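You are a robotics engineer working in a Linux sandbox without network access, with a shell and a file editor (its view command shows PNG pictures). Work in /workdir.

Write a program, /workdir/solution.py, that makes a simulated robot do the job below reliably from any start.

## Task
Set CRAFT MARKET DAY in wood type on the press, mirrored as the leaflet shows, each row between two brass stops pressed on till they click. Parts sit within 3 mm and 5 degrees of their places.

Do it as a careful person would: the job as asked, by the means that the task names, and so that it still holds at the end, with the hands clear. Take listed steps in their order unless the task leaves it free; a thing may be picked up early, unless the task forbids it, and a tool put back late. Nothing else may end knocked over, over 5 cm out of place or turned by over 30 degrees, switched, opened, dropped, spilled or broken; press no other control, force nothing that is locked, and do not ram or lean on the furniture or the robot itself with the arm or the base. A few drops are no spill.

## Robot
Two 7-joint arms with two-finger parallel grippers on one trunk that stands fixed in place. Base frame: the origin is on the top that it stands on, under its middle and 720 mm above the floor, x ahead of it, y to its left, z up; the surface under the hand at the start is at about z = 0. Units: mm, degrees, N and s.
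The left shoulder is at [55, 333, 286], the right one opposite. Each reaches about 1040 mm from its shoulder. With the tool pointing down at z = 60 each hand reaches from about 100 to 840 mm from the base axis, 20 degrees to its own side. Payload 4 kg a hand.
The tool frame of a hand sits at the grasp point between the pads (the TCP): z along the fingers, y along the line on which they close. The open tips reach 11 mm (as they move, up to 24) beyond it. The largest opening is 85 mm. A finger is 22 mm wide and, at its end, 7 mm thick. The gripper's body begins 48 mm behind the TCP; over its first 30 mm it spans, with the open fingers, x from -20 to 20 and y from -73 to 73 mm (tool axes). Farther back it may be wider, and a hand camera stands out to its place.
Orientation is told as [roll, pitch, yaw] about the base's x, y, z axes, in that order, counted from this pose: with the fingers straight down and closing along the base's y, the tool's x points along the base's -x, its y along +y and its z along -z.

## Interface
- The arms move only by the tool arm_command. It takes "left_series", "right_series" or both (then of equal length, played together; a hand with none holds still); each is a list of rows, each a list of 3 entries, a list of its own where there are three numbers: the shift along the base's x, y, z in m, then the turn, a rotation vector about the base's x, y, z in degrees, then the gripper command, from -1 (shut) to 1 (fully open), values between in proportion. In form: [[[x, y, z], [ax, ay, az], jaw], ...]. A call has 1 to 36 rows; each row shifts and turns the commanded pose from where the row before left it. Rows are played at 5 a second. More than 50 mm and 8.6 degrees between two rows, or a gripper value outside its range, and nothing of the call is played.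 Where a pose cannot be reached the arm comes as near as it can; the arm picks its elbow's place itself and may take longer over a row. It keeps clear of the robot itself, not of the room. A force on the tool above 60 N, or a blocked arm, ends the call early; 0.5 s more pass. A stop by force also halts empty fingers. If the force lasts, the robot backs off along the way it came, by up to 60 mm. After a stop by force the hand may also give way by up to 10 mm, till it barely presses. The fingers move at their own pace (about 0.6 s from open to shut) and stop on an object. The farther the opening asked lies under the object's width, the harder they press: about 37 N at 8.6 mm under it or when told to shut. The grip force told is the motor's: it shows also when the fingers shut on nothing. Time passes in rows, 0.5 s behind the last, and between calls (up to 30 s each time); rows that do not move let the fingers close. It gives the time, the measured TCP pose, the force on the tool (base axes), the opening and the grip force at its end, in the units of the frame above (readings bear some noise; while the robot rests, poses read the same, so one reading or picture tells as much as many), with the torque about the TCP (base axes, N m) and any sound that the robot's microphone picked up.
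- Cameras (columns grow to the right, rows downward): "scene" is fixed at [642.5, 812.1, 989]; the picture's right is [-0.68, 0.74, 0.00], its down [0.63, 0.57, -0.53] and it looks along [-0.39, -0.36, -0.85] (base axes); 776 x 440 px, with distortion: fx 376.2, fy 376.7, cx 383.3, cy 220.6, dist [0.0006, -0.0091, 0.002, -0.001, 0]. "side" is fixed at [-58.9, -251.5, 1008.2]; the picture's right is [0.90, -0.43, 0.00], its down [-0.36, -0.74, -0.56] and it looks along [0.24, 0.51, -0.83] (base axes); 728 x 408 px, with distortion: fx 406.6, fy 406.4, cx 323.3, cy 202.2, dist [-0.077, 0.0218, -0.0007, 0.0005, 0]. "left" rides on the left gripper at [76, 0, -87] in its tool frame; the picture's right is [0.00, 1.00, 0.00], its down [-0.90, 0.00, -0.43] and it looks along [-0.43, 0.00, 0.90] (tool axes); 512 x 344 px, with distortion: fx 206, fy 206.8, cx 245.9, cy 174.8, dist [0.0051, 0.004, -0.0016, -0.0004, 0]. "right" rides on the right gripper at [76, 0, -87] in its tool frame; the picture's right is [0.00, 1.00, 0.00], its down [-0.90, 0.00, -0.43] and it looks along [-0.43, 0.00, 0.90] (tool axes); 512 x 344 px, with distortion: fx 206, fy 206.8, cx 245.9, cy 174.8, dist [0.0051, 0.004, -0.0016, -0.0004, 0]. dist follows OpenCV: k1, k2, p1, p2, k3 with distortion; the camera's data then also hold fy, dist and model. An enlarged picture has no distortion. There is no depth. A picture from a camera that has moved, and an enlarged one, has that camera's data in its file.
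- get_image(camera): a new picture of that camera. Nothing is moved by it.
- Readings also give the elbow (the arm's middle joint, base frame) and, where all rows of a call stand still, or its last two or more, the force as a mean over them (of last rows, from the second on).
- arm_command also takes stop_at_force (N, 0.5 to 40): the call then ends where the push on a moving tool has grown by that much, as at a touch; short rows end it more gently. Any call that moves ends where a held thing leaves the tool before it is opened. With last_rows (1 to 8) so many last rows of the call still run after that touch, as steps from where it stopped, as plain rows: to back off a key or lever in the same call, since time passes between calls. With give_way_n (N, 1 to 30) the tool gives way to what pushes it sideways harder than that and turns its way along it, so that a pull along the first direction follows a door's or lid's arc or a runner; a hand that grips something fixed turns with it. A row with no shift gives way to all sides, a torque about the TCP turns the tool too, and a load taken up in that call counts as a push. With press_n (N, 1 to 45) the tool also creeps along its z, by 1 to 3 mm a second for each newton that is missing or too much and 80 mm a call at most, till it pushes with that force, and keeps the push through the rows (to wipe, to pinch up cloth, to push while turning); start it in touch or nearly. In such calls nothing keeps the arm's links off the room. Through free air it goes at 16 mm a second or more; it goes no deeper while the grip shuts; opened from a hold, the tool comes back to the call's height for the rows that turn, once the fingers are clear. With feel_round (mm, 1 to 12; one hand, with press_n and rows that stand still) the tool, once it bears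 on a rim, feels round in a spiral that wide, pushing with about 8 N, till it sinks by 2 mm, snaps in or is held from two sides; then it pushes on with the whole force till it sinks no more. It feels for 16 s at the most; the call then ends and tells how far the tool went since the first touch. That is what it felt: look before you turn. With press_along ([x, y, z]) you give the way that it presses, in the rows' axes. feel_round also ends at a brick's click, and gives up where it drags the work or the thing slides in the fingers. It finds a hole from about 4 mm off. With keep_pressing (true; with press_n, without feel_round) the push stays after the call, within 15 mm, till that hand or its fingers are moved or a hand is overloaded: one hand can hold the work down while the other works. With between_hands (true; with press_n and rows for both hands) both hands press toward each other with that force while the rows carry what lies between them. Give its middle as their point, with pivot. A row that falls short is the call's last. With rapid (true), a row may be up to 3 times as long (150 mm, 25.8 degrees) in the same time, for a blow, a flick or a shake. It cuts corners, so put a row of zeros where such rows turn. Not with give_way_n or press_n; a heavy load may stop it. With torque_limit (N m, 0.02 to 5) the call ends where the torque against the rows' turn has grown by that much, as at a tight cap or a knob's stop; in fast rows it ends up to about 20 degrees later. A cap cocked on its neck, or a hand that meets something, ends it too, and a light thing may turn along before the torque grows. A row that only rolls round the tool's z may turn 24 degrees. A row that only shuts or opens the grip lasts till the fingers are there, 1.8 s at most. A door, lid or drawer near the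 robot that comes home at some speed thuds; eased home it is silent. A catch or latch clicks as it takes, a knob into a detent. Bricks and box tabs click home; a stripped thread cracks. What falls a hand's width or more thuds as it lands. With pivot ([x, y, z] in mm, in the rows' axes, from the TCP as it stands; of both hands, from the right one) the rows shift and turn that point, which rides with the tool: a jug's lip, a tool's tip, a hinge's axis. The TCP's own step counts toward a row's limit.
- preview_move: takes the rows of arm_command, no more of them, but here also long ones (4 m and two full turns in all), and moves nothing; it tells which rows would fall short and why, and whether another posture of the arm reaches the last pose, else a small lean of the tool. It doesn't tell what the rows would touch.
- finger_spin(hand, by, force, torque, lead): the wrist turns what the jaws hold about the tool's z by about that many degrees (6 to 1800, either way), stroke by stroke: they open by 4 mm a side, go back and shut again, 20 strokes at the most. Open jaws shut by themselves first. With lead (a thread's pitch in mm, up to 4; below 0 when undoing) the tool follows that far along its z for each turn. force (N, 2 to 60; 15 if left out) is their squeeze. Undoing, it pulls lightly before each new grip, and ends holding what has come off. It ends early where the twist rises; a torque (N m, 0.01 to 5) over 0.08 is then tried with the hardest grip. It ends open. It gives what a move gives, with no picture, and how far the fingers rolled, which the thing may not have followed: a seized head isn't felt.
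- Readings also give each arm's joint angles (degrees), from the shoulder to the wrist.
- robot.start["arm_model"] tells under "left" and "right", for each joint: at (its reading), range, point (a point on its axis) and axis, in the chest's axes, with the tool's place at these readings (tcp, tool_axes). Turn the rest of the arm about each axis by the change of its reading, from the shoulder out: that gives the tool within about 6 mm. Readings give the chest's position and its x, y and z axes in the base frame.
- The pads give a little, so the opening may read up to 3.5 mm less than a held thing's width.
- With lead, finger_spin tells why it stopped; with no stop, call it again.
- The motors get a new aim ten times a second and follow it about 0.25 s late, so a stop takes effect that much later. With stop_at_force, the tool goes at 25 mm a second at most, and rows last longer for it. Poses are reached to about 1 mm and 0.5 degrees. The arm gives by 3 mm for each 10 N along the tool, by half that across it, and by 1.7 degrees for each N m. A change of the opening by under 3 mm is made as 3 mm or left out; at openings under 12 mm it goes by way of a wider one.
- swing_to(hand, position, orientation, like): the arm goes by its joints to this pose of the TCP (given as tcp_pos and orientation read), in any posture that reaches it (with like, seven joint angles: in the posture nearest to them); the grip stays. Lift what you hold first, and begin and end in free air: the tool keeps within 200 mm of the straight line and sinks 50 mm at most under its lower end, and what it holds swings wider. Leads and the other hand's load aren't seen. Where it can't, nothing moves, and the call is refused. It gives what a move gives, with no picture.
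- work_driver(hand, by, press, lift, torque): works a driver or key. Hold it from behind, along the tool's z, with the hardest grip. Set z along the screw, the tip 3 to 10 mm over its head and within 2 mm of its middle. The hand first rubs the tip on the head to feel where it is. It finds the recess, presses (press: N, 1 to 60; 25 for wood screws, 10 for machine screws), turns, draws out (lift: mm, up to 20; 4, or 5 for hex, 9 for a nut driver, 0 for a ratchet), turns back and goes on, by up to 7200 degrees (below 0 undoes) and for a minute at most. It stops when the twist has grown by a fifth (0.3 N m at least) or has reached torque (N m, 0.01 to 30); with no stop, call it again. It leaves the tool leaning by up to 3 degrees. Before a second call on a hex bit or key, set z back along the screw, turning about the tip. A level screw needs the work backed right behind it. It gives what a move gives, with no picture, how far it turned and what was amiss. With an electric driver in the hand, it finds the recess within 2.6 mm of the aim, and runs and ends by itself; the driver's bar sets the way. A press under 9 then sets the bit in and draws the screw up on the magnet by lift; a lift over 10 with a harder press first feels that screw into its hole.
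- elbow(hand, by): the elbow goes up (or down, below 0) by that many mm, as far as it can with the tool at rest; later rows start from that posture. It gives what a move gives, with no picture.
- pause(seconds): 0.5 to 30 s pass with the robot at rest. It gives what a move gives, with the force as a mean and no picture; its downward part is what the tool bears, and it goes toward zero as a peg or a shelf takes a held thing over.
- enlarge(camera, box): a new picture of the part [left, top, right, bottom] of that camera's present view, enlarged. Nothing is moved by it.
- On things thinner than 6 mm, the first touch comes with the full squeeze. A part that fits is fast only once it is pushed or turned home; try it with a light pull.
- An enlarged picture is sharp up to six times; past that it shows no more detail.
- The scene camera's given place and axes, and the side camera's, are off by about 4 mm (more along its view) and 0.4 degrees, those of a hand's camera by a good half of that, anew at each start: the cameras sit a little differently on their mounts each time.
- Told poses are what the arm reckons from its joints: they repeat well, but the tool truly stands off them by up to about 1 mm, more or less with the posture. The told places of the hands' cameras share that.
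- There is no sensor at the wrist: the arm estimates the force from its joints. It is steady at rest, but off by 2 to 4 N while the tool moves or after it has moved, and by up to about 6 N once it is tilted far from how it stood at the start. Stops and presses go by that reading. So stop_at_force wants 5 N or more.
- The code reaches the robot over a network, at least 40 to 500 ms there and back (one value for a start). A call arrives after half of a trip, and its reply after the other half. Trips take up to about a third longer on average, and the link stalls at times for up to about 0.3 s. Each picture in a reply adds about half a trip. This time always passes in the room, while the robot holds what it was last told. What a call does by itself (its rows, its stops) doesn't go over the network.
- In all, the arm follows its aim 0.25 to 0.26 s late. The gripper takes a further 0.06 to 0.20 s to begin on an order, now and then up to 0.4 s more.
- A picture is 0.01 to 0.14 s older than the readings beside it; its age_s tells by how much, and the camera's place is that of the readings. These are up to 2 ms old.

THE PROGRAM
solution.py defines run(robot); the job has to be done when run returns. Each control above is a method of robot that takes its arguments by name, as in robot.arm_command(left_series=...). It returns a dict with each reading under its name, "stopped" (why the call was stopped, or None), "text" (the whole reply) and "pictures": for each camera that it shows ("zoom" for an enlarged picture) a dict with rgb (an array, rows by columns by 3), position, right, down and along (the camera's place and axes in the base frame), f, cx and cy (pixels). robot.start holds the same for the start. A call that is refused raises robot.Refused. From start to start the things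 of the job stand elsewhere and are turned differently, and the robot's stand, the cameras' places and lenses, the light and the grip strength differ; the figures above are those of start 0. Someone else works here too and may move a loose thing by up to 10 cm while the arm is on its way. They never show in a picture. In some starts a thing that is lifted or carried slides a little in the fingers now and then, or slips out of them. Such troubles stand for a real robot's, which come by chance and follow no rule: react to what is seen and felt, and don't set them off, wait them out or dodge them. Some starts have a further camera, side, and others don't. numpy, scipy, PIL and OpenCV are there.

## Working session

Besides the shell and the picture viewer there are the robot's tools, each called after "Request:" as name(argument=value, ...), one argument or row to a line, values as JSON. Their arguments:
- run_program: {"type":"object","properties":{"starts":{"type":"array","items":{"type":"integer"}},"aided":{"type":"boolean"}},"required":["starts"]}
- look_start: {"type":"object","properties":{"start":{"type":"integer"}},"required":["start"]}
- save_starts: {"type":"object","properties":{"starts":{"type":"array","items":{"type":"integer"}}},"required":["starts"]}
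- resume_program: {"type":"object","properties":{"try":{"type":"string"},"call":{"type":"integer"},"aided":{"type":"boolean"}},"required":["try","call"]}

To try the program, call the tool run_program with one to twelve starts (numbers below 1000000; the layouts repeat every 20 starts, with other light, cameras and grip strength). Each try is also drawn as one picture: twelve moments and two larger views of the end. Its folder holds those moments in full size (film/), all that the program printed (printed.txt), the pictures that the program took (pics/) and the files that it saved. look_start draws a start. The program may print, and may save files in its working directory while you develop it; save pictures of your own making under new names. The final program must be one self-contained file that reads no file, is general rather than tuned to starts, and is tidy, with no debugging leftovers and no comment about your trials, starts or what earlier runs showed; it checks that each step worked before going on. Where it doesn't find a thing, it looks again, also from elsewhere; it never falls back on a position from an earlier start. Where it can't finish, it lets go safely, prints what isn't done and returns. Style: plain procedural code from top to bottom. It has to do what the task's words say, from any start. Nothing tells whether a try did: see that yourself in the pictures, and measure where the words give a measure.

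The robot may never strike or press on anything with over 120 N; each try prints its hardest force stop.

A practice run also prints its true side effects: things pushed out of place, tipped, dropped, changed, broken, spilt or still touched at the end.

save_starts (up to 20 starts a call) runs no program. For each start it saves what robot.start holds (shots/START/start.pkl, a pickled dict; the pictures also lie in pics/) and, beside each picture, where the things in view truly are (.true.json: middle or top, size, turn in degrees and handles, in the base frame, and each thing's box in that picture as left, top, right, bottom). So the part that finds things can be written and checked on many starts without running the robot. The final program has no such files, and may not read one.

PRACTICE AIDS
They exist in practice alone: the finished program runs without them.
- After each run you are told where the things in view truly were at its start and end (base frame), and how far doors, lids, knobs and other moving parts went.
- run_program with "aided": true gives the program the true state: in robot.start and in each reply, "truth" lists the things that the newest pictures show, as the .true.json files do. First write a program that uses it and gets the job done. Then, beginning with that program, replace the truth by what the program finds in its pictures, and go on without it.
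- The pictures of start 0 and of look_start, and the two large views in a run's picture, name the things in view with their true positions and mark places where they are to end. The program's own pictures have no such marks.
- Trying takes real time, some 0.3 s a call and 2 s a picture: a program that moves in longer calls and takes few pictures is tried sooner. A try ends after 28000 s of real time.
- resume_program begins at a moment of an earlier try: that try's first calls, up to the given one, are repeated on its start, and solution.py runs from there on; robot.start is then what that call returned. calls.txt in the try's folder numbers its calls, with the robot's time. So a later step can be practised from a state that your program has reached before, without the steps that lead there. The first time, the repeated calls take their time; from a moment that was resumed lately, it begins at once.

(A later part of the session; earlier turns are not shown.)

```bash
cd /workdir && cat src/s6_prep.py src/s7_track.py
```

```text
# ---------------------------------------------------------------- getting to know the scene

def new_job(robot):
    start = robot.start
    job = Record(robot=robot, now=start, press=None, leaflet=None, held=None, clicks=0, upset=False, steps=[],
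                 loose=[], placed=[], views=[], hints=[], scans=[], shunned=[], last_seen={},
                 lens={}, mount={}, balance={}, opening={}, shoulder={}, twist_sign={}, base_sign={}, home={})
    chest = np.eye(4)
    chest[:3] = np.c_[np.transpose(start["chest axes"]), start["chest position"]]
    for hand in HANDS:
        model = start["arm_model"][hand]
        job.shoulder[hand] = apply(chest, (*model["point"][0][:2], model["point"][1][2]))
        job.twist_sign[hand] = np.sign(np.dot(model["axis"][6], model["tool_axes"][2]))
        job.base_sign[hand] = np.sign(model["axis"][0][2])
        job.lens[hand] = picture_from(start["pictures"][hand])
        job.mount[hand], job.balance[hand], job.opening[hand] = np.eye(4), np.ones(3), 85.0
    add_views(job, start["pictures"])
    return job


def add_views(job, pictures):
    for name, shot in pictures.items():
        pic = picture_from(shot)
        if name in HANDS:
            pic = cover(pic, [apply(tool_now(job, name), block) for block in gripper_blocks(opening_now(job, name))], 4)
        job.views.append(pic)


def swing(job, hand, tool):
    """Goes to an upright tool pose by the joints, which unwinds the arm; False if the robot refuses."""
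    arm = posture(job, hand, tool[None])
    like = [arm.bearing[0] * job.base_sign[hand], 0, 0, 105, 0, 75, arm.twist[0] * job.twist_sign[hand]]
    try:
        job.now = job.robot.swing_to(hand=hand, position=tool[:3, 3].tolist(), like=[float(angle) for angle in like],
                                     orientation=[0.0, 0.0, float(headings(tool))])
    except job.robot.Refused:
        return False
    return True


def park(job, hand):
    """Takes an empty hand to its waiting place, by the joints if its posture allows no other way."""
    home = job.home[hand]
    if not is_flipped(job, hand):
        arrived = offset(job, hand, home) < 6 or travel(job, hand, home)
        if arrived and not is_flipped(job, hand):
            return
    here, tucked = tool_now(job, hand), home.copy()
    tucked[:3, 3] = *(0.65 * home[:2, 3] + 0.35 * job.shoulder[hand][:2]), 200
    for start in [shift(z=max(height - here[2, 3], 0)) @ here for height in (300, 380, 230)] + [tucked]:
        if travel(job, hand, start) and swing(job, hand, home):
            return
    # An arm that is stuck is unwound where it is, to the nearest pose with plenty of room.
    here = tool_now(job, hand)
    tools = tools_from(lattice(job, hand, 290, padded_hand(40), obstacles(job, hand)))
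    costs = norm(tools[:, :3, 3] - here[:3, 3], axis=1) - tools[:, 2, 3] + abs(posture(job, hand, tools).twist)
    for tool in tools[np.argsort(costs)[:30:3]] if here[2, 3] > 100 else ():
        if swing(job, hand, tool) and (travel(job, hand, home) or swing(job, hand, home)):
            return
    raise Trouble(f"the {hand} hand finds no way to its waiting place")


def go_to(job, hand, goal):
    """Takes an empty hand to a tool pose, with the other arm out of the way."""
    park(job, other_hand(hand))
    if not is_flipped(job, hand) and travel(job, hand, goal):
        return True
    park(job, hand)
    return travel(job, hand, goal)


def view(job, hand, target, distance_off, zoom, unlike, slant=0):
    """A picture of a place from above, taken with another yaw than those named; None if out of reach."""
    tools, cost = viewpoints(job, hand, target, distance_off, slant)
    yaws = np.array([coords_of(tool)[3] for tool in tools])
    cost += 0.2 * abs(wrap(yaws - coords_of(tool_now(job, hand))[3])) / 90
    for yaw in unlike:
        cost += 4 * np.maximum(1 - abs(wrap(yaws - yaw)) / 75, 0)
    for index in np.argsort(cost)[:9:3]:
        if np.isfinite(cost[index]) and go_to(job, hand, tools[index]):
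            return look(job, hand, target, zoom)
    return None


def solve_mounts(job, sightings):
    """The press's pose and the cameras' true places on the hands, from sightings of the press."""
    def unpack(values):
        mounts = {hand: nudge(values[3 + 6 * k:9 + 6 * k]) for k, hand in enumerate(HANDS)}
        return job.press @ shift(*values[:2]) @ turn(z=values[2]), mounts

    def misfit(values):
        press, mounts = unpack(values)
        errors = [six_of(inv(press) @ told @ mounts[hand] @ seen) / (0.5, 0.5, 0.5, 0.3, 0.3, 0.1)
                  for hand, told, seen in sightings]
        return np.concatenate(errors + [values[3:] / np.tile((1.5, 1.5, 3, 0.3, 0.3, 0.3), 2)])

    job.press, job.mount = unpack(least_squares(misfit, np.zeros(15), loss="soft_l1").x)


def calibrate(job):
    """Each hand looks at the press from three sides; False if it is not where it seemed to be."""
    pics, sightings = [], []
    for hand in HANDS:
        yaws = []
        for _ in range(5):
            pic = view(job, hand, apply(job.press, (0, 0, BAR_TOP)), 250, 1.5, yaws)
            if pic is None:
                break
            yaws.append(coords_of(pic.tool)[3])
            pose, share = fit([pic], job.press, press_edges(), (10, 10, 4, 0.3, 0.3, 3),
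                              [(0, 20, 2), (1, 20, 2), (2, 6, 3), (5, 4, 1)])
            if share > 0.5:
                pics.append((hand, pic))
                sightings.append((hand, pic.told, inv(pic.pose) @ pose))
                solve_mounts(job, sightings)
            else:
                job.views.append(pic)
            if sum(h == hand for h, _ in pics) == 3:
                break
    if not pics:
        return False
    for k, (hand, pic) in enumerate(pics):
        pic.pose = pic.told @ job.mount[hand]
        pose, _ = fit([pic], job.press, press_edges(), (2, 2, 2, 0.2, 0.2, 0.5))
        sightings[k] = (hand, pic.told, inv(pic.pose) @ pose)
        rgb, seen = plan_view(pic, pose @ shift(z=BED), np.arange(-130, 131, 5), np.array([-50, -36, -22, 22, 36, 50]))
        grey = np.median(rgb[seen], axis=0)
        job.balance[hand] = job.balance[hand] * (grey.mean() / grey) ** (1 / sum(h == hand for h, _ in pics))
    solve_mounts(job, sightings)
    return True


def locate_press(job):
    """Finds the press from afar and measures it from close by; where that fails, all cameras look again."""
    for _ in range(3):
        job.press = find_press(job.views)
        job.leaflet = find_leaflet(job.views, job.press)
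        job.home = {hand: home_of(job, hand) for hand in HANDS}
        if calibrate(job):
            return
        for hand in HANDS:
            park(job, hand)
        for name in job.robot.start["pictures"]:
            add_views(job, job.robot.get_image(camera=name)["pictures"])
    raise Trouble("the press can't be found")


# ---------------------------------------------------------------- keeping track of the parts

SURVEY = ((330, 110), (330, -120), (90, -170), (-340, -120), (-340, 70))
OUTSKIRTS = ((500, 0), (-480, 20), (250, -230), (-250, -230), (0, 0))
UNDER_ROLLER = ((75, 158), (-75, 158), (75, 192), (-75, 192))
BEHIND_PRESS = ((0, 380), (250, 380))
NEEDED = [STOP] * 6 + [kind for word, _ in ROWS for kind in word]


def leaflet_block(job, rim=0):
    return apply(job.leaflet @ turn(x=-LEAFLET_LEAN), grid((-220 - rim, 220 + rim), (-rim / 2, 5), (0, 305 + rim)))


def wall_blocks(job):
    return [apply(job.press, grid((x, x + 100), (WALL - 2,), (0, 80))) for x in range(-800, 800, 100)]


def off_the_bench(job):
    """Blocks that hide the bench."""
    bed = grid((-172, 172), (-118, 215), (0, 28))
    roller = np.vstack([grid((-169, 169), (140, 205), (0, 99)), grid((-167, 167), (172,), (144,))])
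    parts = [part for part in job.placed + job.loose if lowest(part.kind, part.pose) > 12]
    return [apply(job.press, bed), apply(job.press, roller), leaflet_block(job)] + wall_blocks(job) + blocks_of(parts)


def known_blocks(job):
    """Blocks round all that is known and may look like wood or brass."""
    def post(x, y, radius, top):
        return np.vstack([ring(radius, 0, 12), ring(radius, top, 12)]) + (x, y, 0)

    blocks = [apply(job.press @ shift(z=BED), post(x, y, 5, PIN_TOP + 2 - BED)) for x, y in PINS]
    blocks += [apply(job.press, grid((-167, 167), (160, 184), (120, 146))),
               apply(job.press, grid((-41, 41), (-112, -103), (BED,)))]
    blocks += [post(x, y, 50, 200) for x, y, _ in job.shoulder.values()]
    return blocks + [leaflet_block(job, 20)] + wall_blocks(job) + blocks_of(job.placed + job.loose)


def centre_of(part):
    return (part.pose @ middle_of(part.kind))[:3, 3]


def coincide(a, b):
    return norm(centre_of(a) - centre_of(b)) < 16


def is_stray(part):
    """Whether a loose part lies in any other way than face up on the bench."""
    return lean_of(part.pose) > 7 or lowest(part.kind, part.pose) > 5


def forget(job, part):
    job.loose = [other for other in job.loose if not coincide(other, part)]


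def lose(job, part):
    forget(job, part)
    job.last_seen[part.kind] = centre_of(part)


def is_gone(pic, part):
    """Whether the picture shows bare bench where the part should be."""
    pixels = project(pic, apply(part.pose, 0.6 * body_of(part.kind) + (0, 0, 4)))[None]
    return shows_bench(pic, pixels).mean() > 0.4


def in_sight(job, pic, spot):
    seen = visible(pic, project(pic, spot + ring(20, 0, 8))[None])
    return seen.all() and norm(spot - pic.pose[:3, 3]) < 400 and sight_gap(job, spot, pic.pose[:3, 3]) > 20


def take_in(job, pic):
    """Brings the lists of loose parts and of odd spots up to date with a picture; gives the parts that it shows."""
    parts = find_parts(pic, job.press, off_the_bench(job))
    for part in parts:
        part.range = norm(apply(inv(pic.pose), part.pose[:3, 3])) / part.share ** 2
        earlier = [old for old in job.loose if old.kind == part.kind and coincide(old, part)]
        if part.kind == STOP:
            part.pose = right_way_round([pic], turned_like(part.pose, earlier[0].pose) if earlier else part.pose)
        if not any(old.range < part.range and norm(centre_of(old) - centre_of(part)) < 5 for old in earlier):
            forget(job, part)
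            job.loose.append(part)
    for old in list(job.loose):
        if not any(coincide(old, part) for part in parts) and is_gone(pic, old):
            lose(job, old)
    unseen = [spot for spot in job.hints if not in_sight(job, pic, spot)]
    job.hints = [spot for spot in odd_spots(pic, job.press, known_blocks(job), off_the_bench(job)) + unseen
                 if all(distance(part_solid(part), spot) > 6 for part in job.loose)]
    return parts


def missing(job):
    kinds = list(NEEDED)
    for part in job.placed + job.loose:
        if part.kind in kinds:
            kinds.remove(part.kind)
    return kinds


def best_view(job, target, distance_off, zoom, unlike, slant):
    """A picture of a place from the hand that gets there more easily; None if neither does."""
    costs = {hand: viewpoints(job, hand, target, distance_off, slant)[1].min()
             + norm(target - job.shoulder[hand]) / 400 for hand in HANDS}
    for hand in sorted(HANDS, key=costs.get):
        pic = view(job, hand, target, distance_off, zoom, unlike, slant)
        if pic is not None:
            return pic
    return None


def scan(job, target, distance_off, zoom=1.3, slant=0):
    """Looks at a place from a side from which it has not been scanned lately."""
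    unlike = [yaw for place, yaw in job.scans if norm(place - target) < 90][-3:]
    pic = best_view(job, target, distance_off, zoom, unlike, slant)
    if pic is not None:
        job.scans.append((target, headings(pic.tool)))
        job.views.append(pic)
        take_in(job, pic)
    return pic


def examine(job, spot):
    """Looks closely from three sides at something that may be a missing part."""
    kinds, pics = missing(job), []
    for slant in (0, 35, 35):
        pics.append(scan(job, spot, 190, 2.2, slant))
        if not slant:
            near = [hint for hint in job.hints if norm(hint - spot) < 45]
            spot = near[np.argmin(norm(np.array(near) - spot, axis=1))] if near else None
        if spot is None or missing(job) != kinds:
            return
    roller = np.vstack([apply(job.press @ shift(x, 172, 66) @ turn(y=90), ring(23, 0, 16)) for x in (-150, 150)])
    pics = [cover(pic, [roller]) for pic in pics if pic is not None]
    part = match_anyhow(pics, known_blocks(job), fixtures(job), kinds, spot) if len(pics) > 1 else None
    if part and not any(coincide(part, other) for other in job.loose + job.placed):
        job.loose.append(part)
        job.hints = [hint for hint in job.hints if distance(part_solid(part), hint) > 20]


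def look_for(job, kind, tries):
    """Looks for a missing part where it was last seen, at odd spots from there outward, and all over the bench."""
    near = np.r_[job.last_seen.get(kind, job.press[:3, 3])[:2], 20]
    places = [(apply(job.press, (x, y, 20)), 0) for x, y in OUTSKIRTS + SURVEY]
    if kind in job.last_seen:
        places += [(apply(job.press, (x, y, 25)), 50) for x, y in UNDER_ROLLER]
        places += [(apply(job.press, (x, y, 20)), 25) for x, y in BEHIND_PRESS]
        places = [(near, 0)] * 2 + sorted(places, key=lambda place: norm(place[0] - near))
    places, visited = itertools.cycle(places), []
    for attempt in range(tries):
        if kind not in missing(job):
            return
        costs = [norm(hint - near) + 300 * sum(norm(hint - place) < 40 for place in visited) for hint in job.hints]
        if attempt % 3 == 0 or min(costs, default=np.inf) > 150 + 25 * attempt:
            place, slant = next(places)
            scan(job, place, 280, slant=slant)
        else:
            visited.append(job.hints[np.argmin(costs)])
            examine(job, visited[-1])


def survey(job):
    for x, y in SURVEY:
        scan(job, apply(job.press, (x, y, 20)), 320)


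def look_for_all(job, tries):
    for kind in sorted(set(missing(job))):
        look_for(job, kind, tries)


def see_again(job, pic, part):
    """Measures a loose part anew in a picture from close by; None if it is not there."""
    if sight_gap(job, centre_of(part), pic.pose[:3, 3]) < 10:
        return part
    found = [other for other in take_in(job, pic) if coincide(other, part)]
    if not found:
        pose, share = fit_level([pic], part.kind, part.pose, 6, 5)
        pose = right_way_round([pic], pose) if part.kind == STOP else pose
        found = [Record(kind=part.kind, pose=pose)] if share > 0.5 else []
    if not found or found[0].kind != part.kind:
        return None
    forget(job, part)
    job.loose.append(Record(kind=part.kind, pose=found[0].pose, range=0.0))
    return job.loose[-1]


def look_at_end(job, part):
    """Finds out at which end a lying stop has its hole."""
    across = math.degrees(math.atan2(part.pose[0, 2], -part.pose[1, 2]))
    pic = best_view(job, centre_of(part), 190, 2.2, [across, across + 180], 45)
    if pic is not None and see_again(job, pic, part) is None:
        doubt(job, part)


def doubt(job, part):
    """Takes a part that is not as it seemed off the list and looks for it anew, first from close by."""
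    lose(job, part)
    scan(job, centre_of(part), 190, 2.2)
    look_for(job, part.kind, 12)
    return False
```

```bash
cd /workdir && cat src/s8_grip.py src/sa_main.py
```

```text
# ---------------------------------------------------------------- choosing a grip

CARRY_HEIGHT, JAW_ROOM = 61.0, 7.5
# The fingers close along one of a part's axes.
LENGTHWISE, CROSSWISE, FLATWISE = range(3)
JAW_LINES = (turn(), turn(z=90), turn(x=90))


def span_of(kind, jaws=LENGTHWISE):
    return ((WIDTH[kind], WIDTH[kind], STOP_HEIGHT) if kind == STOP else (LENGTH, WIDTH[kind], TYPE_HEIGHT))[jaws]


@functools.lru_cache(maxsize=None)
def grips_for(kind, jaws):
    """Ways to hold a part: tool poses in its frame, and how poorly each one holds."""
    pad = grid(np.linspace(-11, 11, 12), (0,), tip_of(span_of(kind, jaws)) - np.linspace(0, 30, 16))
    if kind == STOP:
        top, yaws, asides, floors = STOP_HEIGHT, (0,), (0, -4, 4), (3, 6)
    else:
        room = span_of(kind, CROSSWISE - jaws) / 2 - 7
        top, yaws, floors = SHOULDER, (0, 180), (4, 9)
        asides = [aside for aside in (0, -6, 6, -12, 12) if abs(aside) <= room]
    tools, costs = [], []
    for yaw, tilt, aside, floor in itertools.product(yaws, (-20, -10, 0, 10, 20, 30, 40, 45, 50), asides, floors):
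        tool = turn(y=tilt) @ DOWN
        points = apply(tool, pad)
        up = floor - points[:, 2].min()
        touching = points[points[:, 2] + up <= top]
        tools.append(JAW_LINES[jaws] @ turn(z=yaw) @ shift(aside - touching[:, 0].mean(), 0, up) @ tool)
        costs.append(0.6 * ((tilt - 3) / 30) ** 2 + 0.6 * (aside / 8) ** 2 + 0.9 * (floor > floors[0]))
    return np.array(tools), np.array(costs)


def lookalikes(kind, pose):
    """All the poses that a part in this pose may as well be said to have."""
    return np.array([pose @ turn(z=yaw) for yaw in (range(0, 360, 15) if kind == STOP else (0,))])


def raised(kind, pose):
    """A part's pose at the height at which it is carried."""
    return shift(z=max(CARRY_HEIGHT - lowest(kind, pose), 30)) @ pose


def lifted(kind, pose, tools, slanted):
    """Where tool poses at a part get to when it is raised, straight up or back along the fingers."""
    ends, upward = tools.copy(), tools[..., :3, 2] / tools[..., 2:3, 2] if slanted else np.eye(3)[2]
    ends[..., :3, 3] += (raised(kind, pose) - pose)[2, 3] * upward
    return ends


def grip_strain(job, hand, kind, pose, tools, span, without, slanted=False):
    """For each tool pose at a part: the strain of having the open hand there and on its way up."""
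    ends, things = lifted(kind, pose, tools, slanted), obstacles(job, hand, without, parked=True)
    cost = strain(job, hand, [tools, (tools + ends) / 2, ends], hand_shape(round(span + JAW_ROOM)), things)
    if slanted:
        left = np.flatnonzero(np.isfinite(cost))
        swept = np.linspace(0, (ends - tools)[left, None, :3, 3], 6)[1:] + apply(pose, hull_of(kind))
        cost[left[np.min([distance(thing, swept) for thing in things], axis=(0, 1, 3), initial=0) < -1]] = np.inf
    if without is not None:
        cost += 2 * (sight_gap(job, tools[:, :3, 3], (ends @ CAMERA)[:, :3, 3]) < 15)
    for shunned_hand, tool in job.shunned:
        if shunned_hand == hand:
            unlike = (tools - tool)[:, :3]
            cost += 6 * np.exp(-norm(unlike[..., 3], axis=1) / 15 - 4 * norm(unlike[..., :3], axis=(1, 2)))
    return cost


def holds(job, hand, kind, pose, part=None, jaws=LENGTHWISE):
    """For each grip: the best of the poses that a part lying here may be said to have, and the cost."""
    (grips, poorness), span, poses = grips_for(kind, jaws), span_of(kind, jaws), lookalikes(kind, pose)
    tools = (poses[:, None] @ grips).reshape(-1, 4, 4)
    strains = grip_strain(job, hand, kind, pose, tools, span, part).reshape(len(poses), -1).T
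    return [Record(hand=hand, kind=kind, part=part, span=span, grip=grip, rest=np.eye(4), slanted=False,
                   pose=poses[costs.argmin()], strain=costs.min(), cost=costs.min() + poor + jaws / 2)
            for grip, poor, costs in zip(grips, poorness, strains)]


def any_holds(job, part):
    """The best holds of a part that lies face up, for either hand and either line of the fingers."""
    return [hold for hand in HANDS for jaws in range(1 if part.kind == STOP else 2)
            for hold in cheapest(holds(job, hand, part.kind, part.pose, part, jaws), 2)]


def middle_grip(kind, jaws, turned, depth):
    """A tool pose in a part's frame, turned about its middle, with the fingertips this far beyond the middle."""
    return middle_of(kind) @ turned @ DOWN @ shift(z=depth - tip_of(span_of(kind, jaws)))


def turning_holds(job, hand, part, jaws, slanted):
    """Holds of a stray part, each with a side on which the hand can lay it down."""
    kind, span = part.kind, span_of(part.kind, jaws)
    depths = (4, 2, 0, -2) if kind == STOP else (7, 4, 1, -2, -6)
    choices = list(itertools.product((0,) if kind == STOP else (0, 180), range(0, 360, 5), range(len(depths))))
    grips = np.array([middle_grip(kind, jaws, JAW_LINES[jaws] @ turn(z=yaw) @ turn(y=angle), depths[k])
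                      for yaw, angle, k in choices])
    poses = lookalikes(kind, part.pose)
    tools = poses[:, None] @ grips
    costs = 3 * (1 + tools[..., 2, 2]) + 6 * tools[..., 2, 1] ** 2 + [0.4 * k for _, _, k in choices]
    fair = (tools[..., 2, 2] < -0.55) & (abs(tools[..., 2, 1]) < 0.65)
    costs[fair] += grip_strain(job, hand, kind, part.pose, tools[fair], span, part, slanted)
    costs[~fair] = np.inf
    found = []
    for side in SIDES:
        rest = shift(z=3) @ resting(kind, turn(*side))
        ends = rest @ grips
        tips = ends[:, 2, 3] + tip_of(span) * ends[:, 2, 2] - 11 * abs(ends[:, 2, 0])
        clear = (ends[:, 2, 2] < -0.55) & (tips > 2)
        total = np.where(clear, costs.min(0) + 3 * (1 + ends[:, 2, 2]) + abs(side[0]) / 9 + abs(side[1]) / 10, np.inf)
        found += [Record(hand=hand, kind=kind, part=part, span=span, grip=grips[k], side=side, rest=rest, cost=total[k],
                         slanted=slanted, pose=poses[costs[:, k].argmin()]) for k in np.argsort(total)[:9:3]]
    return found


def righting_holds(pick):
    """The holds with which the part, once it has been laid on a side, can be turned on toward face up."""
    kind, jaws, angle = pick.kind, CROSSWISE if pick.side[0] else LENGTHWISE, norm(pick.side)
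    grips = [middle_grip(kind, jaws, turn(*np.multiply(pick.side, tilt / angle - 1)) @ JAW_LINES[jaws] @ turn(z=yaw), 2)
             for yaw in (0, 180) for tilt in (37, 53) if angle]
    return [Record(hand=hand, kind=kind, part=pick.part, span=span_of(kind, jaws), grip=grip, rest=pick.rest, cost=0)
            for hand in HANDS for grip in grips]


def plan_of(hold, end, cost, final):
    return Record(hand=hold.hand, kind=hold.kind, part=hold.part, span=hold.span, grip=hold.grip, rest=hold.rest,
                  slanted=hold.slanted, start=hold.pose, end=end, cost=cost, final=final, in_hand=inv(hold.grip))


def cheapest(options, count):
    return sorted((option for option in options if np.isfinite(option.cost)), key=lambda option: option.cost)[:count]


def best_of(options):
    return min(cheapest(options, 1), default=None)


def free_spots(job):
    """Level poses where the bench has been seen bare and nothing lies."""
    spots = apply(job.press, grid(np.arange(-520, 521, 40), np.arange(-280, 201, 40), (0,)))
    discs = spots[:, None] + np.vstack([ring(45, 0, 16), ring(22, 0, 8)])
    bare = np.any([shows_bench(pic, project(pic, discs)).all(1) for pic in job.views], axis=0)
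    things = fixtures(job)[1:] + [part_solid(part) for part in job.loose]
    things += [solid(shift(x, y), (0, 0), (0, 0), (0, 30), 20) for x, y, _ in job.hints]
    room = np.min([distance(thing, spots + (0, 0, 12)) for thing in things], axis=0)
    if not np.any(bare & (room > 52)):
        raise Trouble("there is no room on the bench")
    return [shift(*spot) @ turn(z=yaw_of(job.press)) for spot in spots[bare & (room > 52)]]


def strain_on_bench(job, hold, spots):
    """The part's poses at each spot and each of twelve yaws, and the strain of the hold there."""
    poses = np.array([spot @ turn(z=yaw) @ hold.rest for spot in spots for yaw in range(0, 360, 30)])
    return poses, grip_strain(job, hold.hand, hold.kind, poses[0], poses @ hold.grip, hold.span, hold.part)


def relay_plans(job, picks, puts=()):
    """Plans that lay a part down on the bench, where it can then be gripped with one of the holds in puts."""
    spots = free_spots(job)
    onward = np.min([strain_on_bench(job, put, spots)[1] + put.cost for put in puts], axis=0) if puts else 0
    if puts and puts[0].kind == STOP and lean_of(puts[0].rest) < 45:
        onward = np.repeat(onward.reshape(-1, 12).min(1), 12)
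    plans = []
    for pick in picks:
        poses, costs = strain_on_bench(job, pick, spots)
        heading = headings(pick.pose @ pick.grip)
        costs += onward + pick.cost + 1.5
        costs += [apart(pose, pick.pose) / 500 + apart(pose, job.press) / 800 + abs(wrap(yaw - heading)) / 400
                  for pose, yaw in zip(poses, headings(poses @ pick.grip))]
        plans.append(plan_of(pick, poses[costs.argmin()], costs.min(), False))
    return plans


def rescue_plan(job, part):
    """The best way to bring a stray part onto the bench or to turn it toward face up; None if there is none."""
    plans, lines = [], (LENGTHWISE, FLATWISE) if part.kind == STOP else (LENGTHWISE, CROSSWISE, FLATWISE)
    for slanted in (False, True):
        options = [hold for hand in HANDS for jaws in lines for hold in turning_holds(job, hand, part, jaws, slanted)]
        for side in SIDES:
            picks = cheapest([hold for hold in options if hold.side == side], 4)
            if picks and all(picks[0].cost < plan.cost for plan in plans):
                plans += relay_plans(job, picks, righting_holds(picks[0]))
        if best_of(plans):
            return best_of(plans)
    return None


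def clearing_plan(job, stray):
    """A way to take a loose part away from beside a stray one that the fingers can't get at; None if there is none."""
    near = [part for part in job.loose if not is_stray(part) and apart(part.pose, stray.pose) < 85]
    near.sort(key=lambda part: apart(part.pose, stray.pose))
    return next(filter(None, (best_of(relay_plans(job, any_holds(job, part))) for part in near)), None)


def fingertip(tilt):
    """The pose of the shut hand whose lowest edge lies at the origin."""
    return turn(y=tilt) @ DOWN @ shift(11 * np.sign(tilt), 0, -tip_of(0))


def drags(job, hand, part):
    """Ways to put a fingertip on a part and draw it to where there is more room."""
    things, (points, normals, _) = obstacles(job, hand, part, parked=True), skin_of(part.kind)
    skin = apply(part.pose, points) + (0, 0, 2)
    tops = skin[normals @ part.pose[2, :3] > 0.8 * norm(normals, axis=1)]
    choices = list(itertools.product(tops[::len(tops) // 25 + 1], range(0, 360, 15), (-25, 0, 25, 40, 55)))
    tools = np.array([shift(*top) @ turn(z=yaw) @ fingertip(tilt) for top, yaw, tilt in choices])
    costs = strain(job, hand, [tools, shift(z=6) @ tools], hand_shape(0), things)
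    costs += [(tilt / 40) ** 2 + norm(top - tops.mean(0)) / 12 for top, _, tilt in choices]
    tools, costs = tools[np.isfinite(costs)], costs[np.isfinite(costs)]

    def gaps(points):
        return np.min([distance(thing, points) for thing in things], axis=0)

    found, halo = [], centre_of(part) + np.vstack([ring(35, 25, 12), ring(55, 55, 12)])
    for way in np.vstack([ring(15, 0, 12), ring(35, 0, 12)]) if len(tools) else ():
        gain = np.minimum(gaps(halo + way), 20).mean() - np.minimum(gaps(halo), 20).mean()
        if gain > 0 and gaps(np.linspace(skin, skin + way, 6)).min() > min(gaps(skin).min(), 0) - 0.5:
            ends = shift(*way) @ tools
            total = costs + strain(job, hand, [ends, shift(z=15) @ ends], hand_shape(0), things) - gain
            found.append(Record(hand=hand, tool=tools[total.argmin()], way=way, cost=total.min()))
    return found


def choose_plan(job, kind, goal):
    """The best way to bring a loose part of this kind to its goal, or nearer to it; None if there is none."""
    parts = [part for part in job.loose if part.kind == kind and not is_stray(part)]
    plans, puts = [], []
    for hand in HANDS:
        ends = holds(job, hand, kind, goal)
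        puts += cheapest(ends, 3)
        for part in parts:
            plans += [plan_of(start, end.pose, start.cost + end.strain + apart(part.pose, goal) / 2000, True)
                      for start, end in zip(holds(job, hand, kind, part.pose, part), ends)]
    if puts and all(plan.cost > best_of(puts).cost + 2.5 for plan in plans):
        plans += relay_plans(job, cheapest([hold for part in parts for hold in any_holds(job, part)], 8), puts)
    return best_of(plans)


# ---------------------------------------------------------------- the job

def steps_of(job):
    """The leaflet's steps: name, kind and goal of each part."""
    stops, letters = [], []
    for (word, _), (x, y) in zip(ROWS * 2, PINS):
        name = f"the {'right' if x > 0 else 'left'} stop of {word}"
        stops.append(Record(name=name, kind=STOP, goal=job.press @ shift(x, y, STOP_SEAT)))
    for (word, _), (x, y) in zip(ROWS, PINS):
        x -= WIDTH[STOP] / 2 + PLAY
        for kind in word:
            goal = job.press @ shift(x - WIDTH[kind] / 2, y, BED)
            letters.append(Record(name=f"the {kind} of {word}", kind=kind, goal=goal))
            x -= WIDTH[kind] + PLAY
    return stops[:3] + letters + stops[3:]


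def open_steps(job):
    return [step for step in job.steps if all(step.name != part.name for part in job.placed)]


def set_letters(job):
    return [part for part in job.placed if part.kind != STOP]


def take_back(job, part):
    """Counts a part that is not in its place as loose again, and with a letter all that follows in its row."""
    for other in list(job.placed):
        x, y, _ = (inv(part.goal) @ other.goal)[:3, 3]
        if other is part or (part.kind != STOP and abs(y) < 20 and x < 0):
            job.placed = [kept for kept in job.placed if kept is not other]
            job.loose.append(Record(kind=other.kind, pose=other.pose, range=np.inf))


def set_part(job, step, plan):
    """Sets the held part and checks that it sits."""
    clicks = job.clicks
    place = deliver(job, plan)
    if place is None:
        return
    part = Record(**vars(step), pose=step.goal)
    job.placed.append(part)
    sits = first_astray(job, [part], look(job, plan.hand, centre_of(part), 1.2)) is None
    if sits and (step.kind != STOP or press_home(job, part, place, plan.hand, clicks)):
        job.shunned = []
        # All letters are looked over before the last stops close the rows, and again at the end.
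        job.upset |= step is job.steps[-4] or not open_steps(job)
    else:
        shun(job, plan, plan.end)
        take_back(job, part)
        if job.upset and not sits:
            doubt(job, part)


def awkward_parts(job, kind=None):
    """The stray parts, and with them all loose parts of this kind."""
    return [part for part in job.loose if is_stray(part) or part.kind == kind]


def freeing_plan(job, kind):
    """A plan for an awkward part or for what lies in its way; where there is none, it is drawn out of its corner."""
    for _ in range(4):
        for part in awkward_parts(job):
            if part.kind == STOP and abs(lean_of(part.pose) - 90) < 45:
                look_at_end(job, part)
        for plan_for, part in itertools.product((rescue_plan, clearing_plan), awkward_parts(job, kind)[::-1]):
            plan = plan_for(job, part)
            if plan is not None:
                return plan
        if not any(drag_out(job, part) for part in awkward_parts(job, kind)):
            break
    return None


def next_plan(job, step):
    """Stray parts are put right first; then the step's part is set, or laid down for a better grip."""
    for cornered in (None, step.kind, step.kind):
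        if all(part.kind != step.kind for part in job.loose):
            look_for(job, step.kind, 60)
        plan = freeing_plan(job, cornered) or choose_plan(job, step.kind, step.goal)
        if plan is not None:
            return plan
        # A part for which there is no grip may lie otherwise than it seemed from afar.
        for part in [part for part in job.loose if part.kind == step.kind]:
            doubt(job, part)
    raise Trouble(f"{step.name} can't be found or reached")


def work_on(job, step):
    plan = next_plan(job, step)
    if not pick_up(job, plan):
        return
    if plan.final:
        set_part(job, step, plan)
    elif not lay_down(job, plan, plan.end):
        shun(job, plan, plan.end)
    if not free_hand(job):
        job.upset = True
        look_for(job, plan.kind, 20)


def get_ready(job):
    locate_press(job)
    job.steps = steps_of(job)
    survey(job)
    job.leaflet = find_leaflet(job.views, job.press)
    look_for_all(job, 8)


def look_over(job):
    """After an upset: finds what is missing and checks that the set letters are still in their places."""
    job.upset = False
    look_for_all(job, 4)
    part = first_astray(job, set_letters(job))
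    if part:
        take_back(job, part)


def set_type(job):
    tries = collections.Counter()
    while open_steps(job):
        step = open_steps(job)[0]
        tries[step.name] += 1
        if tries[step.name] > 40:
            raise Trouble(f"{step.name} does not go into its place")
        if tries[step.name] % 10 == 0:
            survey(job)
            look_for_all(job, 8)
        work_on(job, step)
        if job.upset and not awkward_parts(job):
            look_over(job)


def run(robot):
    job = new_job(robot)
    try:
        get_ready(job)
        set_type(job)
    except Exception as trouble:
        print("Gave up:", repr(trouble))
        print("Not done:", ", ".join(step.name for step in open_steps(job)) or "the whole job")
    try:
        free_hand(job)
        for hand in HANDS:
            park(job, hand)
    except Exception as trouble:
        print("The hands could not be taken away:", repr(trouble))
```

```bash
cd /workdir && cat src/s9_hand.py; cat dev/m6.py dev/lib.py
```

```text
# ---------------------------------------------------------------- handling a part

CLIMBS = (0, 60, 250)


def settle(job, hand, goal):
    """Moves to a tool pose nearby and makes up for what the arm falls short."""
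    for _ in range(2):
        if offset(job, hand, goal) > 0.5:
            move(job, hand, goal)


def push(job, hand, force, seconds, **options):
    rows = rows_through(job, hand, [np.eye(4)] * round(5 * seconds + 1))
    return play(job, hand, rows, press_n=force, press_along=[0, 0, -1], **options)


def height_over(job, hand, tool):
    return tool_now(job, hand)[2, 3] - tool[2, 3]


def lift_off(job, hand, rise):
    """Raises the hand; after a push, the first part of the way only takes the strain out of the arm."""
    goal = shift(z=rise) @ tool_now(job, hand)
    for _ in range(5):
        if height_over(job, hand, goal) < -4:
            move(job, hand, shift(z=-height_over(job, hand, goal)) @ tool_now(job, hand))


def is_holding(job, plan):
    return opening_now(job, plan.hand) > 8


def shun(job, plan, pose):
    """Notes that the planned grip did not work at this pose of the part."""
    job.shunned.append((plan.hand, pose @ plan.grip))
    return False


def loaded_shape(plan):
    return hand_shape(round(plan.span)) + (balls(apply(plan.in_hand, hull_of(plan.kind))),)


def can_deliver(job, plan):
    """Whether the arm, now above the part, would get through the rest of the plan."""
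    hand, over_end = plan.hand, raised(plan.kind, plan.end) @ plan.grip
    shape, things = loaded_shape(plan), obstacles(job, hand, plan.part)
    for climb in CLIMBS:
        for way in routes(job, hand, tool_now(job, hand), over_end, shape, things, climb, twist_now(job, hand)):
            down = way[-1] - (0, 0, over_end[2, 3] - (plan.end @ plan.grip)[2, 3], 0, 0, 0)
            if can_follow(job, hand, np.vstack([way, down])):
                return True
    return False


def pick_up(job, plan):
    """Looks at the part from above, grips it and lifts it; False if things are not as planned."""
    hand, kind = plan.hand, plan.kind
    set_opening(job, hand, plan.span + JAW_ROOM)
    if not go_to(job, hand, lifted(kind, plan.start, plan.start @ plan.grip, plan.slanted)):
        return shun(job, plan, plan.start)
    if not can_deliver(job, plan):
        return shun(job, plan, plan.end)
    pic = look(job, hand, centre_of(plan.part), 1.5)
    part = see_again(job, pic, plan.part)
    if part is None:
        shun(job, plan, plan.start)
        return doubt(job, plan.part)
    start = part.pose @ inv(plan.part.pose) @ plan.start
    tool = pic.to_arm @ start @ plan.grip
    if norm(six_of(inv(plan.start) @ start)) > 10:
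        return False
    if clearance(job, hand, tool[None], hand_shape(round(plan.span + JAW_ROOM)), obstacles(job, hand, part))[0] < 0:
        return shun(job, plan, plan.start)
    # The fingers come down within the plane of their pads.
    above = tool @ shift(z=-28) if plan.slanted else shift(*(28 * ((0, 0, 1) - tool[2, 1] * tool[:3, 1]))) @ tool
    clear = lifted(kind, start, tool, plan.slanted)
    move(job, hand, above)
    move(job, hand, tool, 5, stop_at_force=8)
    gripped = offset(job, hand, tool) < 2.5
    if gripped:
        set_opening(job, hand, 0)
        gripped = -4 < opening_now(job, hand) - plan.span < 2.5
    if not gripped:
        set_opening(job, hand, plan.span + JAW_ROOM)
        move(job, hand, above)
        move(job, hand, clear)
        shun(job, plan, plan.start)
        return doubt(job, part)
    plan.in_hand = inv(tool_now(job, hand)) @ pic.to_arm @ start
    plan.in_hand[1, 3] = inv(plan.grip)[1, 3]
    forget(job, part)
    job.held = plan
    move(job, hand, clear, 20)
    return True


def let_go(job, plan, rise):
    set_opening(job, plan.hand, plan.span + JAW_ROOM)
    job.held = None
    lift_off(job, plan.hand, rise)


def carry(job, plan, pose):
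    """Takes the held part to above a pose, low over the bench if there is such a way."""
    for climb in CLIMBS:
        goal = raised(plan.kind, pose) @ plan.grip
        if is_holding(job, plan) and travel(job, plan.hand, goal, loaded_shape(plan), climb=climb):
            return is_holding(job, plan)
    return False


def lay_down(job, plan, pose):
    """Lays the held part on the bench; it may have slid in the fingers on the way."""
    hand, tool = plan.hand, pose @ plan.grip
    if not carry(job, plan, pose):
        return False
    move(job, hand, shift(z=30) @ tool)
    move(job, hand, shift(z=-8) @ tool, 3, stop_at_force=6)
    if not is_holding(job, plan):
        return False
    if height_over(job, hand, tool) > 22:
        job.hints.append(pose[:3, 3])
        move(job, hand, raised(plan.kind, pose) @ plan.grip)
        return False
    let_go(job, plan, 45)
    job.loose.append(Record(kind=plan.kind, pose=shift(z=-lowest(plan.kind, pose)) @ pose, range=np.inf))
    return True


def free_hand(job):
    """Lays down what a hand still holds; tells whether there was nothing to lose or that worked."""
    plan = job.held
    if plan is None:
        return True
    hand, here = plan.hand, tool_now(job, plan.hand) @ inv(plan.grip)
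    if is_holding(job, plan):
        lift_off(job, hand, CARRY_HEIGHT - lowest(plan.kind, here))
        poses, costs = strain_on_bench(job, plan, free_spots(job))
        costs += [apart(pose, here) / 200 for pose in poses]
        costs += abs(wrap(headings(poses @ plan.grip) - headings(tool_now(job, hand)))) / 200
        for index in np.argsort(costs)[:60:10]:
            if is_holding(job, plan) and lay_down(job, plan, poses[index]):
                return True
    if is_holding(job, plan):
        tool = tool_now(job, hand)
        move(job, hand, shift(z=-lowest(plan.kind, tool @ inv(plan.grip))) @ tool, 3, stop_at_force=6)
    job.last_seen[plan.kind] = tool_now(job, hand)[:3, 3]
    let_go(job, plan, 40)
    return False


def drag_out(job, part):
    """Draws a stray part out of a corner in which it can't be gripped; False if there is no way to try that."""
    for drag in cheapest([drag for hand in HANDS for drag in drags(job, hand, part)], 6):
        set_opening(job, drag.hand, 0)
        if go_to(job, drag.hand, shift(z=6) @ drag.tool):
            move(job, drag.hand, shift(z=-6) @ drag.tool, 2, stop_at_force=5)
            steps = [shift(*point) for point in np.linspace((0, 0, 0), drag.way, 16)]
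            play(job, drag.hand, rows_through(job, drag.hand, steps), press_n=7, press_along=[0, 0, -1])
            lift_off(job, drag.hand, 15)
            doubt(job, part)
            return True
    return False


# ---------------------------------------------------------------- setting a part on the press

def find_press_again(job, pic, part, press, spread):
    """The press as a picture shows it round a part, which counts for more than what the arm reckons."""
    edges = press_edges([(other.kind, inv(job.press) @ other.pose) for other in job.placed if other is not part])
    return fit([cover(pic, [apply(part.pose, body_of(part.kind))], 3)], press, edges, spread * np.repeat((1, 0.2), 3))


def find_held(pic, kind, expected):
    """The pose of the held part, which may have slid and swung between the pads, and its share of edges."""
    spread = (1.5, 1.5, 1, 1, 1, 0.01) if kind == STOP else (2, 1, 2, 0.5, 3, 0.5)
    search = [(0, 6, 1), (1, 2, 1), (2, 4, 1)] + ([] if kind == STOP else [(4, 8, 2)])
    best, most = fit([pic], expected, part_edges(kind, EITHER), spread, search)
    if most < 0.75:
        for x, z, angle in itertools.product((0, -6, 6), (0, -7) if kind == STOP else (0, -7, -14), (0, -18, 18)):
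            guess = expected @ shift(x, 0, z) @ middle_of(kind) @ turn(y=angle) @ inv(middle_of(kind))
            pose, share = fit([pic], guess, part_edges(kind, EITHER), spread, search)
            if share > most + 0.1:
                best, most = pose, share
    return best, most


def sight(job, plan):
    """Finds the held part and the press from one place; gives the part's goal in the arm's reckoning, or None."""
    hand, kind = plan.hand, plan.kind
    wide, close = look(job, hand), look(job, hand, (plan.end + tool_now(job, hand) @ plan.in_hand)[:3, 3] / 2, 2.2)
    pose, share = find_held(close, kind, close.tool @ plan.in_hand)
    press, press_share = find_press_again(job, wide, Record(kind=kind, pose=pose), job.press, 1.5)
    if share < 0.5 or press_share < 0.45:
        return None
    press, _ = find_press_again(job, close, Record(kind=kind, pose=pose), press, 0.4)
    plan.in_hand = inv(close.tool) @ pose
    place = close.to_arm @ press @ inv(job.press) @ plan.end
    # The arm knows the height better than a camera that looks from above.
    place[2, 3] = plan.end[2, 3]
    return place


def leeway(job, plan):
    """The sideways shift with which a part comes down clear of its neighbour in the row."""
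    side = np.sign((inv(job.press) @ plan.end)[0, 3]) if plan.kind == STOP else -1
    neighbours = [part for part in job.placed if apart(part.goal, plan.end) < 50]
    lag = max((-(inv(part.goal) @ part.pose)[0, 3] for part in neighbours), default=0)
    return shift(*(side * np.clip(2 + lag, 2.5, 6) * job.press[:3, 0]))


def seat_letter(job, plan, tool):
    """Lowers the letter onto the bar beside its place and slides it up to its neighbour."""
    hand, beside = plan.hand, leeway(job, plan) @ tool
    move(job, hand, shift(z=max(height_over(job, hand, tool) - 8, 30)) @ beside)
    move(job, hand, shift(z=7) @ beside, 5, stop_at_force=8)
    if height_over(job, hand, tool) > 10 or not is_holding(job, plan):
        return False
    settle(job, hand, shift(z=7) @ beside)
    move(job, hand, shift(z=-3.5) @ beside, 1.5, stop_at_force=5)
    if height_over(job, hand, tool) > 1.6 and is_holding(job, plan):
        # The letter may stand on top of the bar: feel across it for the groove.
        across = [shift(*(1.5 * math.sin(angle) * job.press[:3, 1])) for angle in np.linspace(0, 2 * np.pi, 17)]
        play(job, hand, rows_through(job, hand, across), press_n=6, press_along=[0, 0, -1])
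    if height_over(job, hand, tool) > 2.6 or not is_holding(job, plan):
        return False
    home = shift(z=height_over(job, hand, tool) + 0.3) @ shift(*(0.4 * job.press[:3, 0])) @ tool
    move(job, hand, home, 1, stop_at_force=8)
    return True


def seat_stop(job, plan, tool):
    """Lowers the stop beside the end of its row, brings it over its pin and slips it on."""
    hand, beside = plan.hand, leeway(job, plan) @ tool
    move(job, hand, shift(z=max(height_over(job, hand, tool) - 8, 26)) @ beside)
    move(job, hand, shift(z=11.5) @ beside, 4, stop_at_force=8)
    if height_over(job, hand, tool) > 13.5 or not is_holding(job, plan):
        return False
    settle(job, hand, shift(z=11.5) @ tool)
    push(job, hand, 9, 1.8)
    if height_over(job, hand, tool) > 4.5 and is_holding(job, plan):
        push(job, hand, 10, 1, feel_round=3)
    return height_over(job, hand, tool) < 4.5 and apart(tool_now(job, hand), tool) < 5 and is_holding(job, plan)


def deliver(job, plan):
    """Carries the held part to its goal, seats it and lets go; gives its place in the arm's reckoning, or None."""
    hand, seat = plan.hand, seat_stop if plan.kind == STOP else seat_letter
    if carry(job, plan, plan.end):
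        over = tool_now(job, hand)
        for aside in (0, 0, 0.7, -0.7):
            place = sight(job, plan) if is_holding(job, plan) else None
            if place is None:
                break
            tool, shape = place @ shift(y=aside) @ inv(plan.in_hand), hand_shape(round(plan.span))
            gap = clearance(job, hand, (plan.end @ inv(plan.in_hand))[None], shape, obstacles(job, hand))[0]
            if gap < -2 or not can_follow(job, hand, straight_to(job, hand, tool)):
                break
            if seat(job, plan, tool):
                let_go(job, plan, 36)
                return place
            if is_holding(job, plan):
                lift_off(job, hand, -height_over(job, hand, over))
    job.upset = True
    set_opening(job, hand, 0)
    if is_holding(job, plan):
        shun(job, plan, plan.end)
    elif plan.kind == STOP and apart(tool_now(job, hand), plan.end @ plan.grip) < 15:
        # A stop that has slipped out of the fingers over its pin may have dropped onto it.
        let_go(job, plan, 36)
        return plan.end
    return None


def press_home(job, part, place, first_hand, clicks):
    """Presses on the middle of a stop with shut fingers, in various ways till it clicks; tells whether it did."""
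    choices = list(itertools.product((0, -20, 10, 20, 30, 40, 50), (0, -2, 2, -4, 4)))
    tips = np.array([shift(aside) @ fingertip(tilt) for tilt, aside in choices])
    top = shift(*place[:2, 3], STOP_SEAT + STOP_HEIGHT + 2) @ turn(z=yaw_of(place))
    tools = (lookalikes(STOP, top)[:, None] @ tips).reshape(-1, 4, 4)
    poorness = np.resize([(tilt / 25) ** 2 + (tilt != 0) + (aside / 2) ** 2 for tilt, aside in choices], len(tools))
    stages, costs = [shift(z=height) @ tools for height in (-2, 10, 25)], {}
    for hand in HANDS:
        costs[hand] = strain(job, hand, stages, hand_shape(0), obstacles(job, hand, part, parked=True)) + poorness
        costs[hand] += abs(wrap(headings(tools) - headings(tool_now(job, hand)))) / 90 + 3 * (hand != first_hand)
    for _ in range(6):
        hand = min(HANDS, key=lambda hand: costs[hand].min())
        if job.clicks > clicks or not np.isfinite(costs[hand].min()):
            break
        tool = tools[costs[hand].argmin()]
        costs[hand] += 4 * np.exp(-abs(wrap(headings(tools) - headings(tool))) / 30)
        set_opening(job, hand, 0)
        if go_to(job, hand, shift(z=5) @ tool):
            for force in (25, 35, 45):
                if job.clicks == clicks:
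                    push(job, hand, force, 2)
            lift_off(job, hand, 25)
    return job.clicks > clicks


def in_place(job, pic, part):
    """Measures where a set part lies; False if it is off or can't be made out."""
    if share_in_sight(pic, part) < 0.7 or norm(centre_of(part) - pic.pose[:3, 3]) > 260:
        return False
    press, press_share = find_press_again(job, pic, part, job.press, 1.5)
    goal = press @ inv(job.press) @ part.goal
    spread = (2, 2, 1, 1, 1, 0.01) if part.kind == STOP else (2, 2, 1.5, 2, 1, 2)
    pose, share = fit([pic], goal, part_edges(part.kind), spread, [(0, 5, 1), (1, 2, 1), (2, 4, 1)])
    if share < 0.5 or press_share < 0.45:
        return False
    off = six_of(inv(goal) @ pose)
    sits = bool(np.all(abs(off) < ((3, 3, 5, 6, 6, 1) if part.kind == STOP else (4.5, 2, 3.5, 3.5, 5, 3))))
    part.pose = part.goal @ (shift(off[0] * (part.kind != STOP)) if sits else nudge(off))
    return sits


def first_astray(job, parts, pic=None):
    """Looks over set parts, from several sides where in doubt; gives the first that is not in its place."""
    for part in parts:
        for distance_off in (170, 200, 180, None):
            if pic is not None and in_place(job, pic, part):
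                break
            if distance_off is None:
                return part
            pic = scan(job, centre_of(part), distance_off, 1.5)
    return None


exec(open('/workdir/dev/lib.py').read())
import warnings;warnings.simplefilter('ignore')
for run,s in (('041',121),('041',108),('041',126),('041',136),('039',113)):
    job=Record(**pickle.load(open(f'runs/{run}_start{s}/job.pkl','rb')));job.views=[pic_of(r) for r in R(run,s)[:11]];job.hints=[]
    print(s,coords_of(job.press).round()[:4],'leaflet',six_of(inv(job.press)@job.leaflet).round())
    for y in (330,400):
        print('  views',y,[(x,[round(float(viewpoints(job,h,apply(job.press,(x,y,20)),280,sl)[1].min()),1) for h in HANDS for sl in (30,)]) for x in (-250,-100,50,200,350)])
    out=[]
    for x in (-100,50,200):
        for y,yaw in ((470,0),(468,30),(400,60),(300,0)):
            part=Record(kind=STOP,pose=job.press@shift(x,y)@turn(z=yaw)@resting(STOP,turn(y=90)),range=np.inf);job.loose.append(part)
            p=rescue_plan(job,part);job.loose.pop();out.append(f'{x},{y},{yaw}:'+(f'{p.cost:.1f}{p.hand[0]}' if p else 'NONE'))
    print('  ',' '.join(out))
import sys,pickle,glob,time,json
sys.path.insert(0,'/workdir/dev')
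from show import sheet
for f in sorted(glob.glob('/workdir/src/s*.py')): exec(compile(open(f).read(),f,'exec'))
np.set_printoptions(precision=2,suppress=True,linewidth=170)
L=lambda r:pickle.load(open(glob.glob(f'/workdir/runs/{r}*/pics.pkl')[0],'rb'))
CAM0=np.eye(4);CAM0[:3,:3]=np.array([[0,1,0],[-0.9033,0,-0.429],[-0.429,0,0.9033]]).T;CAM0[:3,3]=76,0,-87
def draw(pic,items,k=1,mask=True):
    im=np.clip(pic.rgb,0,255).astype(np.uint8)
    if mask: im[pic.free==0]=im[pic.free==0]//2+np.uint8([60,0,60])
    im=cv2.resize(im,None,fx=k,fy=k,interpolation=cv2.INTER_CUBIC)
    for pose,e,col in items:
        uv=(project(pic,apply(pose,e[:,:6].reshape(-1,2,3)))+.5)*k-.5
        for a,b in uv:
            if abs(a).max()<9000 and abs(b).max()<9000: cv2.line(im,tuple(np.int32(a*8)),tuple(np.int32(b*8)),col,1,cv2.LINE_AA,3)
    return im
def R(run,start): return pickle.load(open(glob.glob(f'/workdir/runs/{run}_start{start}/pics.pkl')[0],'rb'))
def pic_of(r,mask=True):
    p=picture_from(r['shot'],r['mount'],r['balance']);p.tool=p.told@inv(CAMERA)
    return cover(p,[apply(p.tool,b) for b in gripper_blocks(r['opening'])]) if mask else p
def scatter(x,y,c,title,size=380):
    im=np.full((size,size,3),255,np.uint8);x,y=np.array(x),np.array(y);lo=np.array([x.min(),y.min()]);hi=np.array([x.max(),y.max()])
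    f=lambda p:(int(30+(p[0]-lo[0])/(hi[0]-lo[0])*(size-40)),int(size-25-(p[1]-lo[1])/(hi[1]-lo[1])*(size-50)))
    for k in (0,1):
        step=10**np.floor(np.log10((hi[k]-lo[k])/2.5));step*=2 if (hi[k]-lo[k])/step>11 else 1
        for v in np.arange(np.ceil(lo[k]/step)*step,hi[k],step):
            a,b=(f((v,lo[1])),f((v,hi[1]))) if k==0 else (f((lo[0],v)),f((hi[0],v)))
            cv2.line(im,a,b,(220,220,220));cv2.putText(im,f'{round(v,3):g}',(a[0]-10,a[1]+15) if k==0 else (0,a[1]+4),0,.35,(0,0,0))
    for p,cc in zip(zip(x,y),c): cv2.circle(im,f(p),2,[(0,0,255),(255,0,0),(0,160,0)][int(cc)],-1)
    cv2.putText(im,title,(35,14),0,.45,(0,0,0));return im
```

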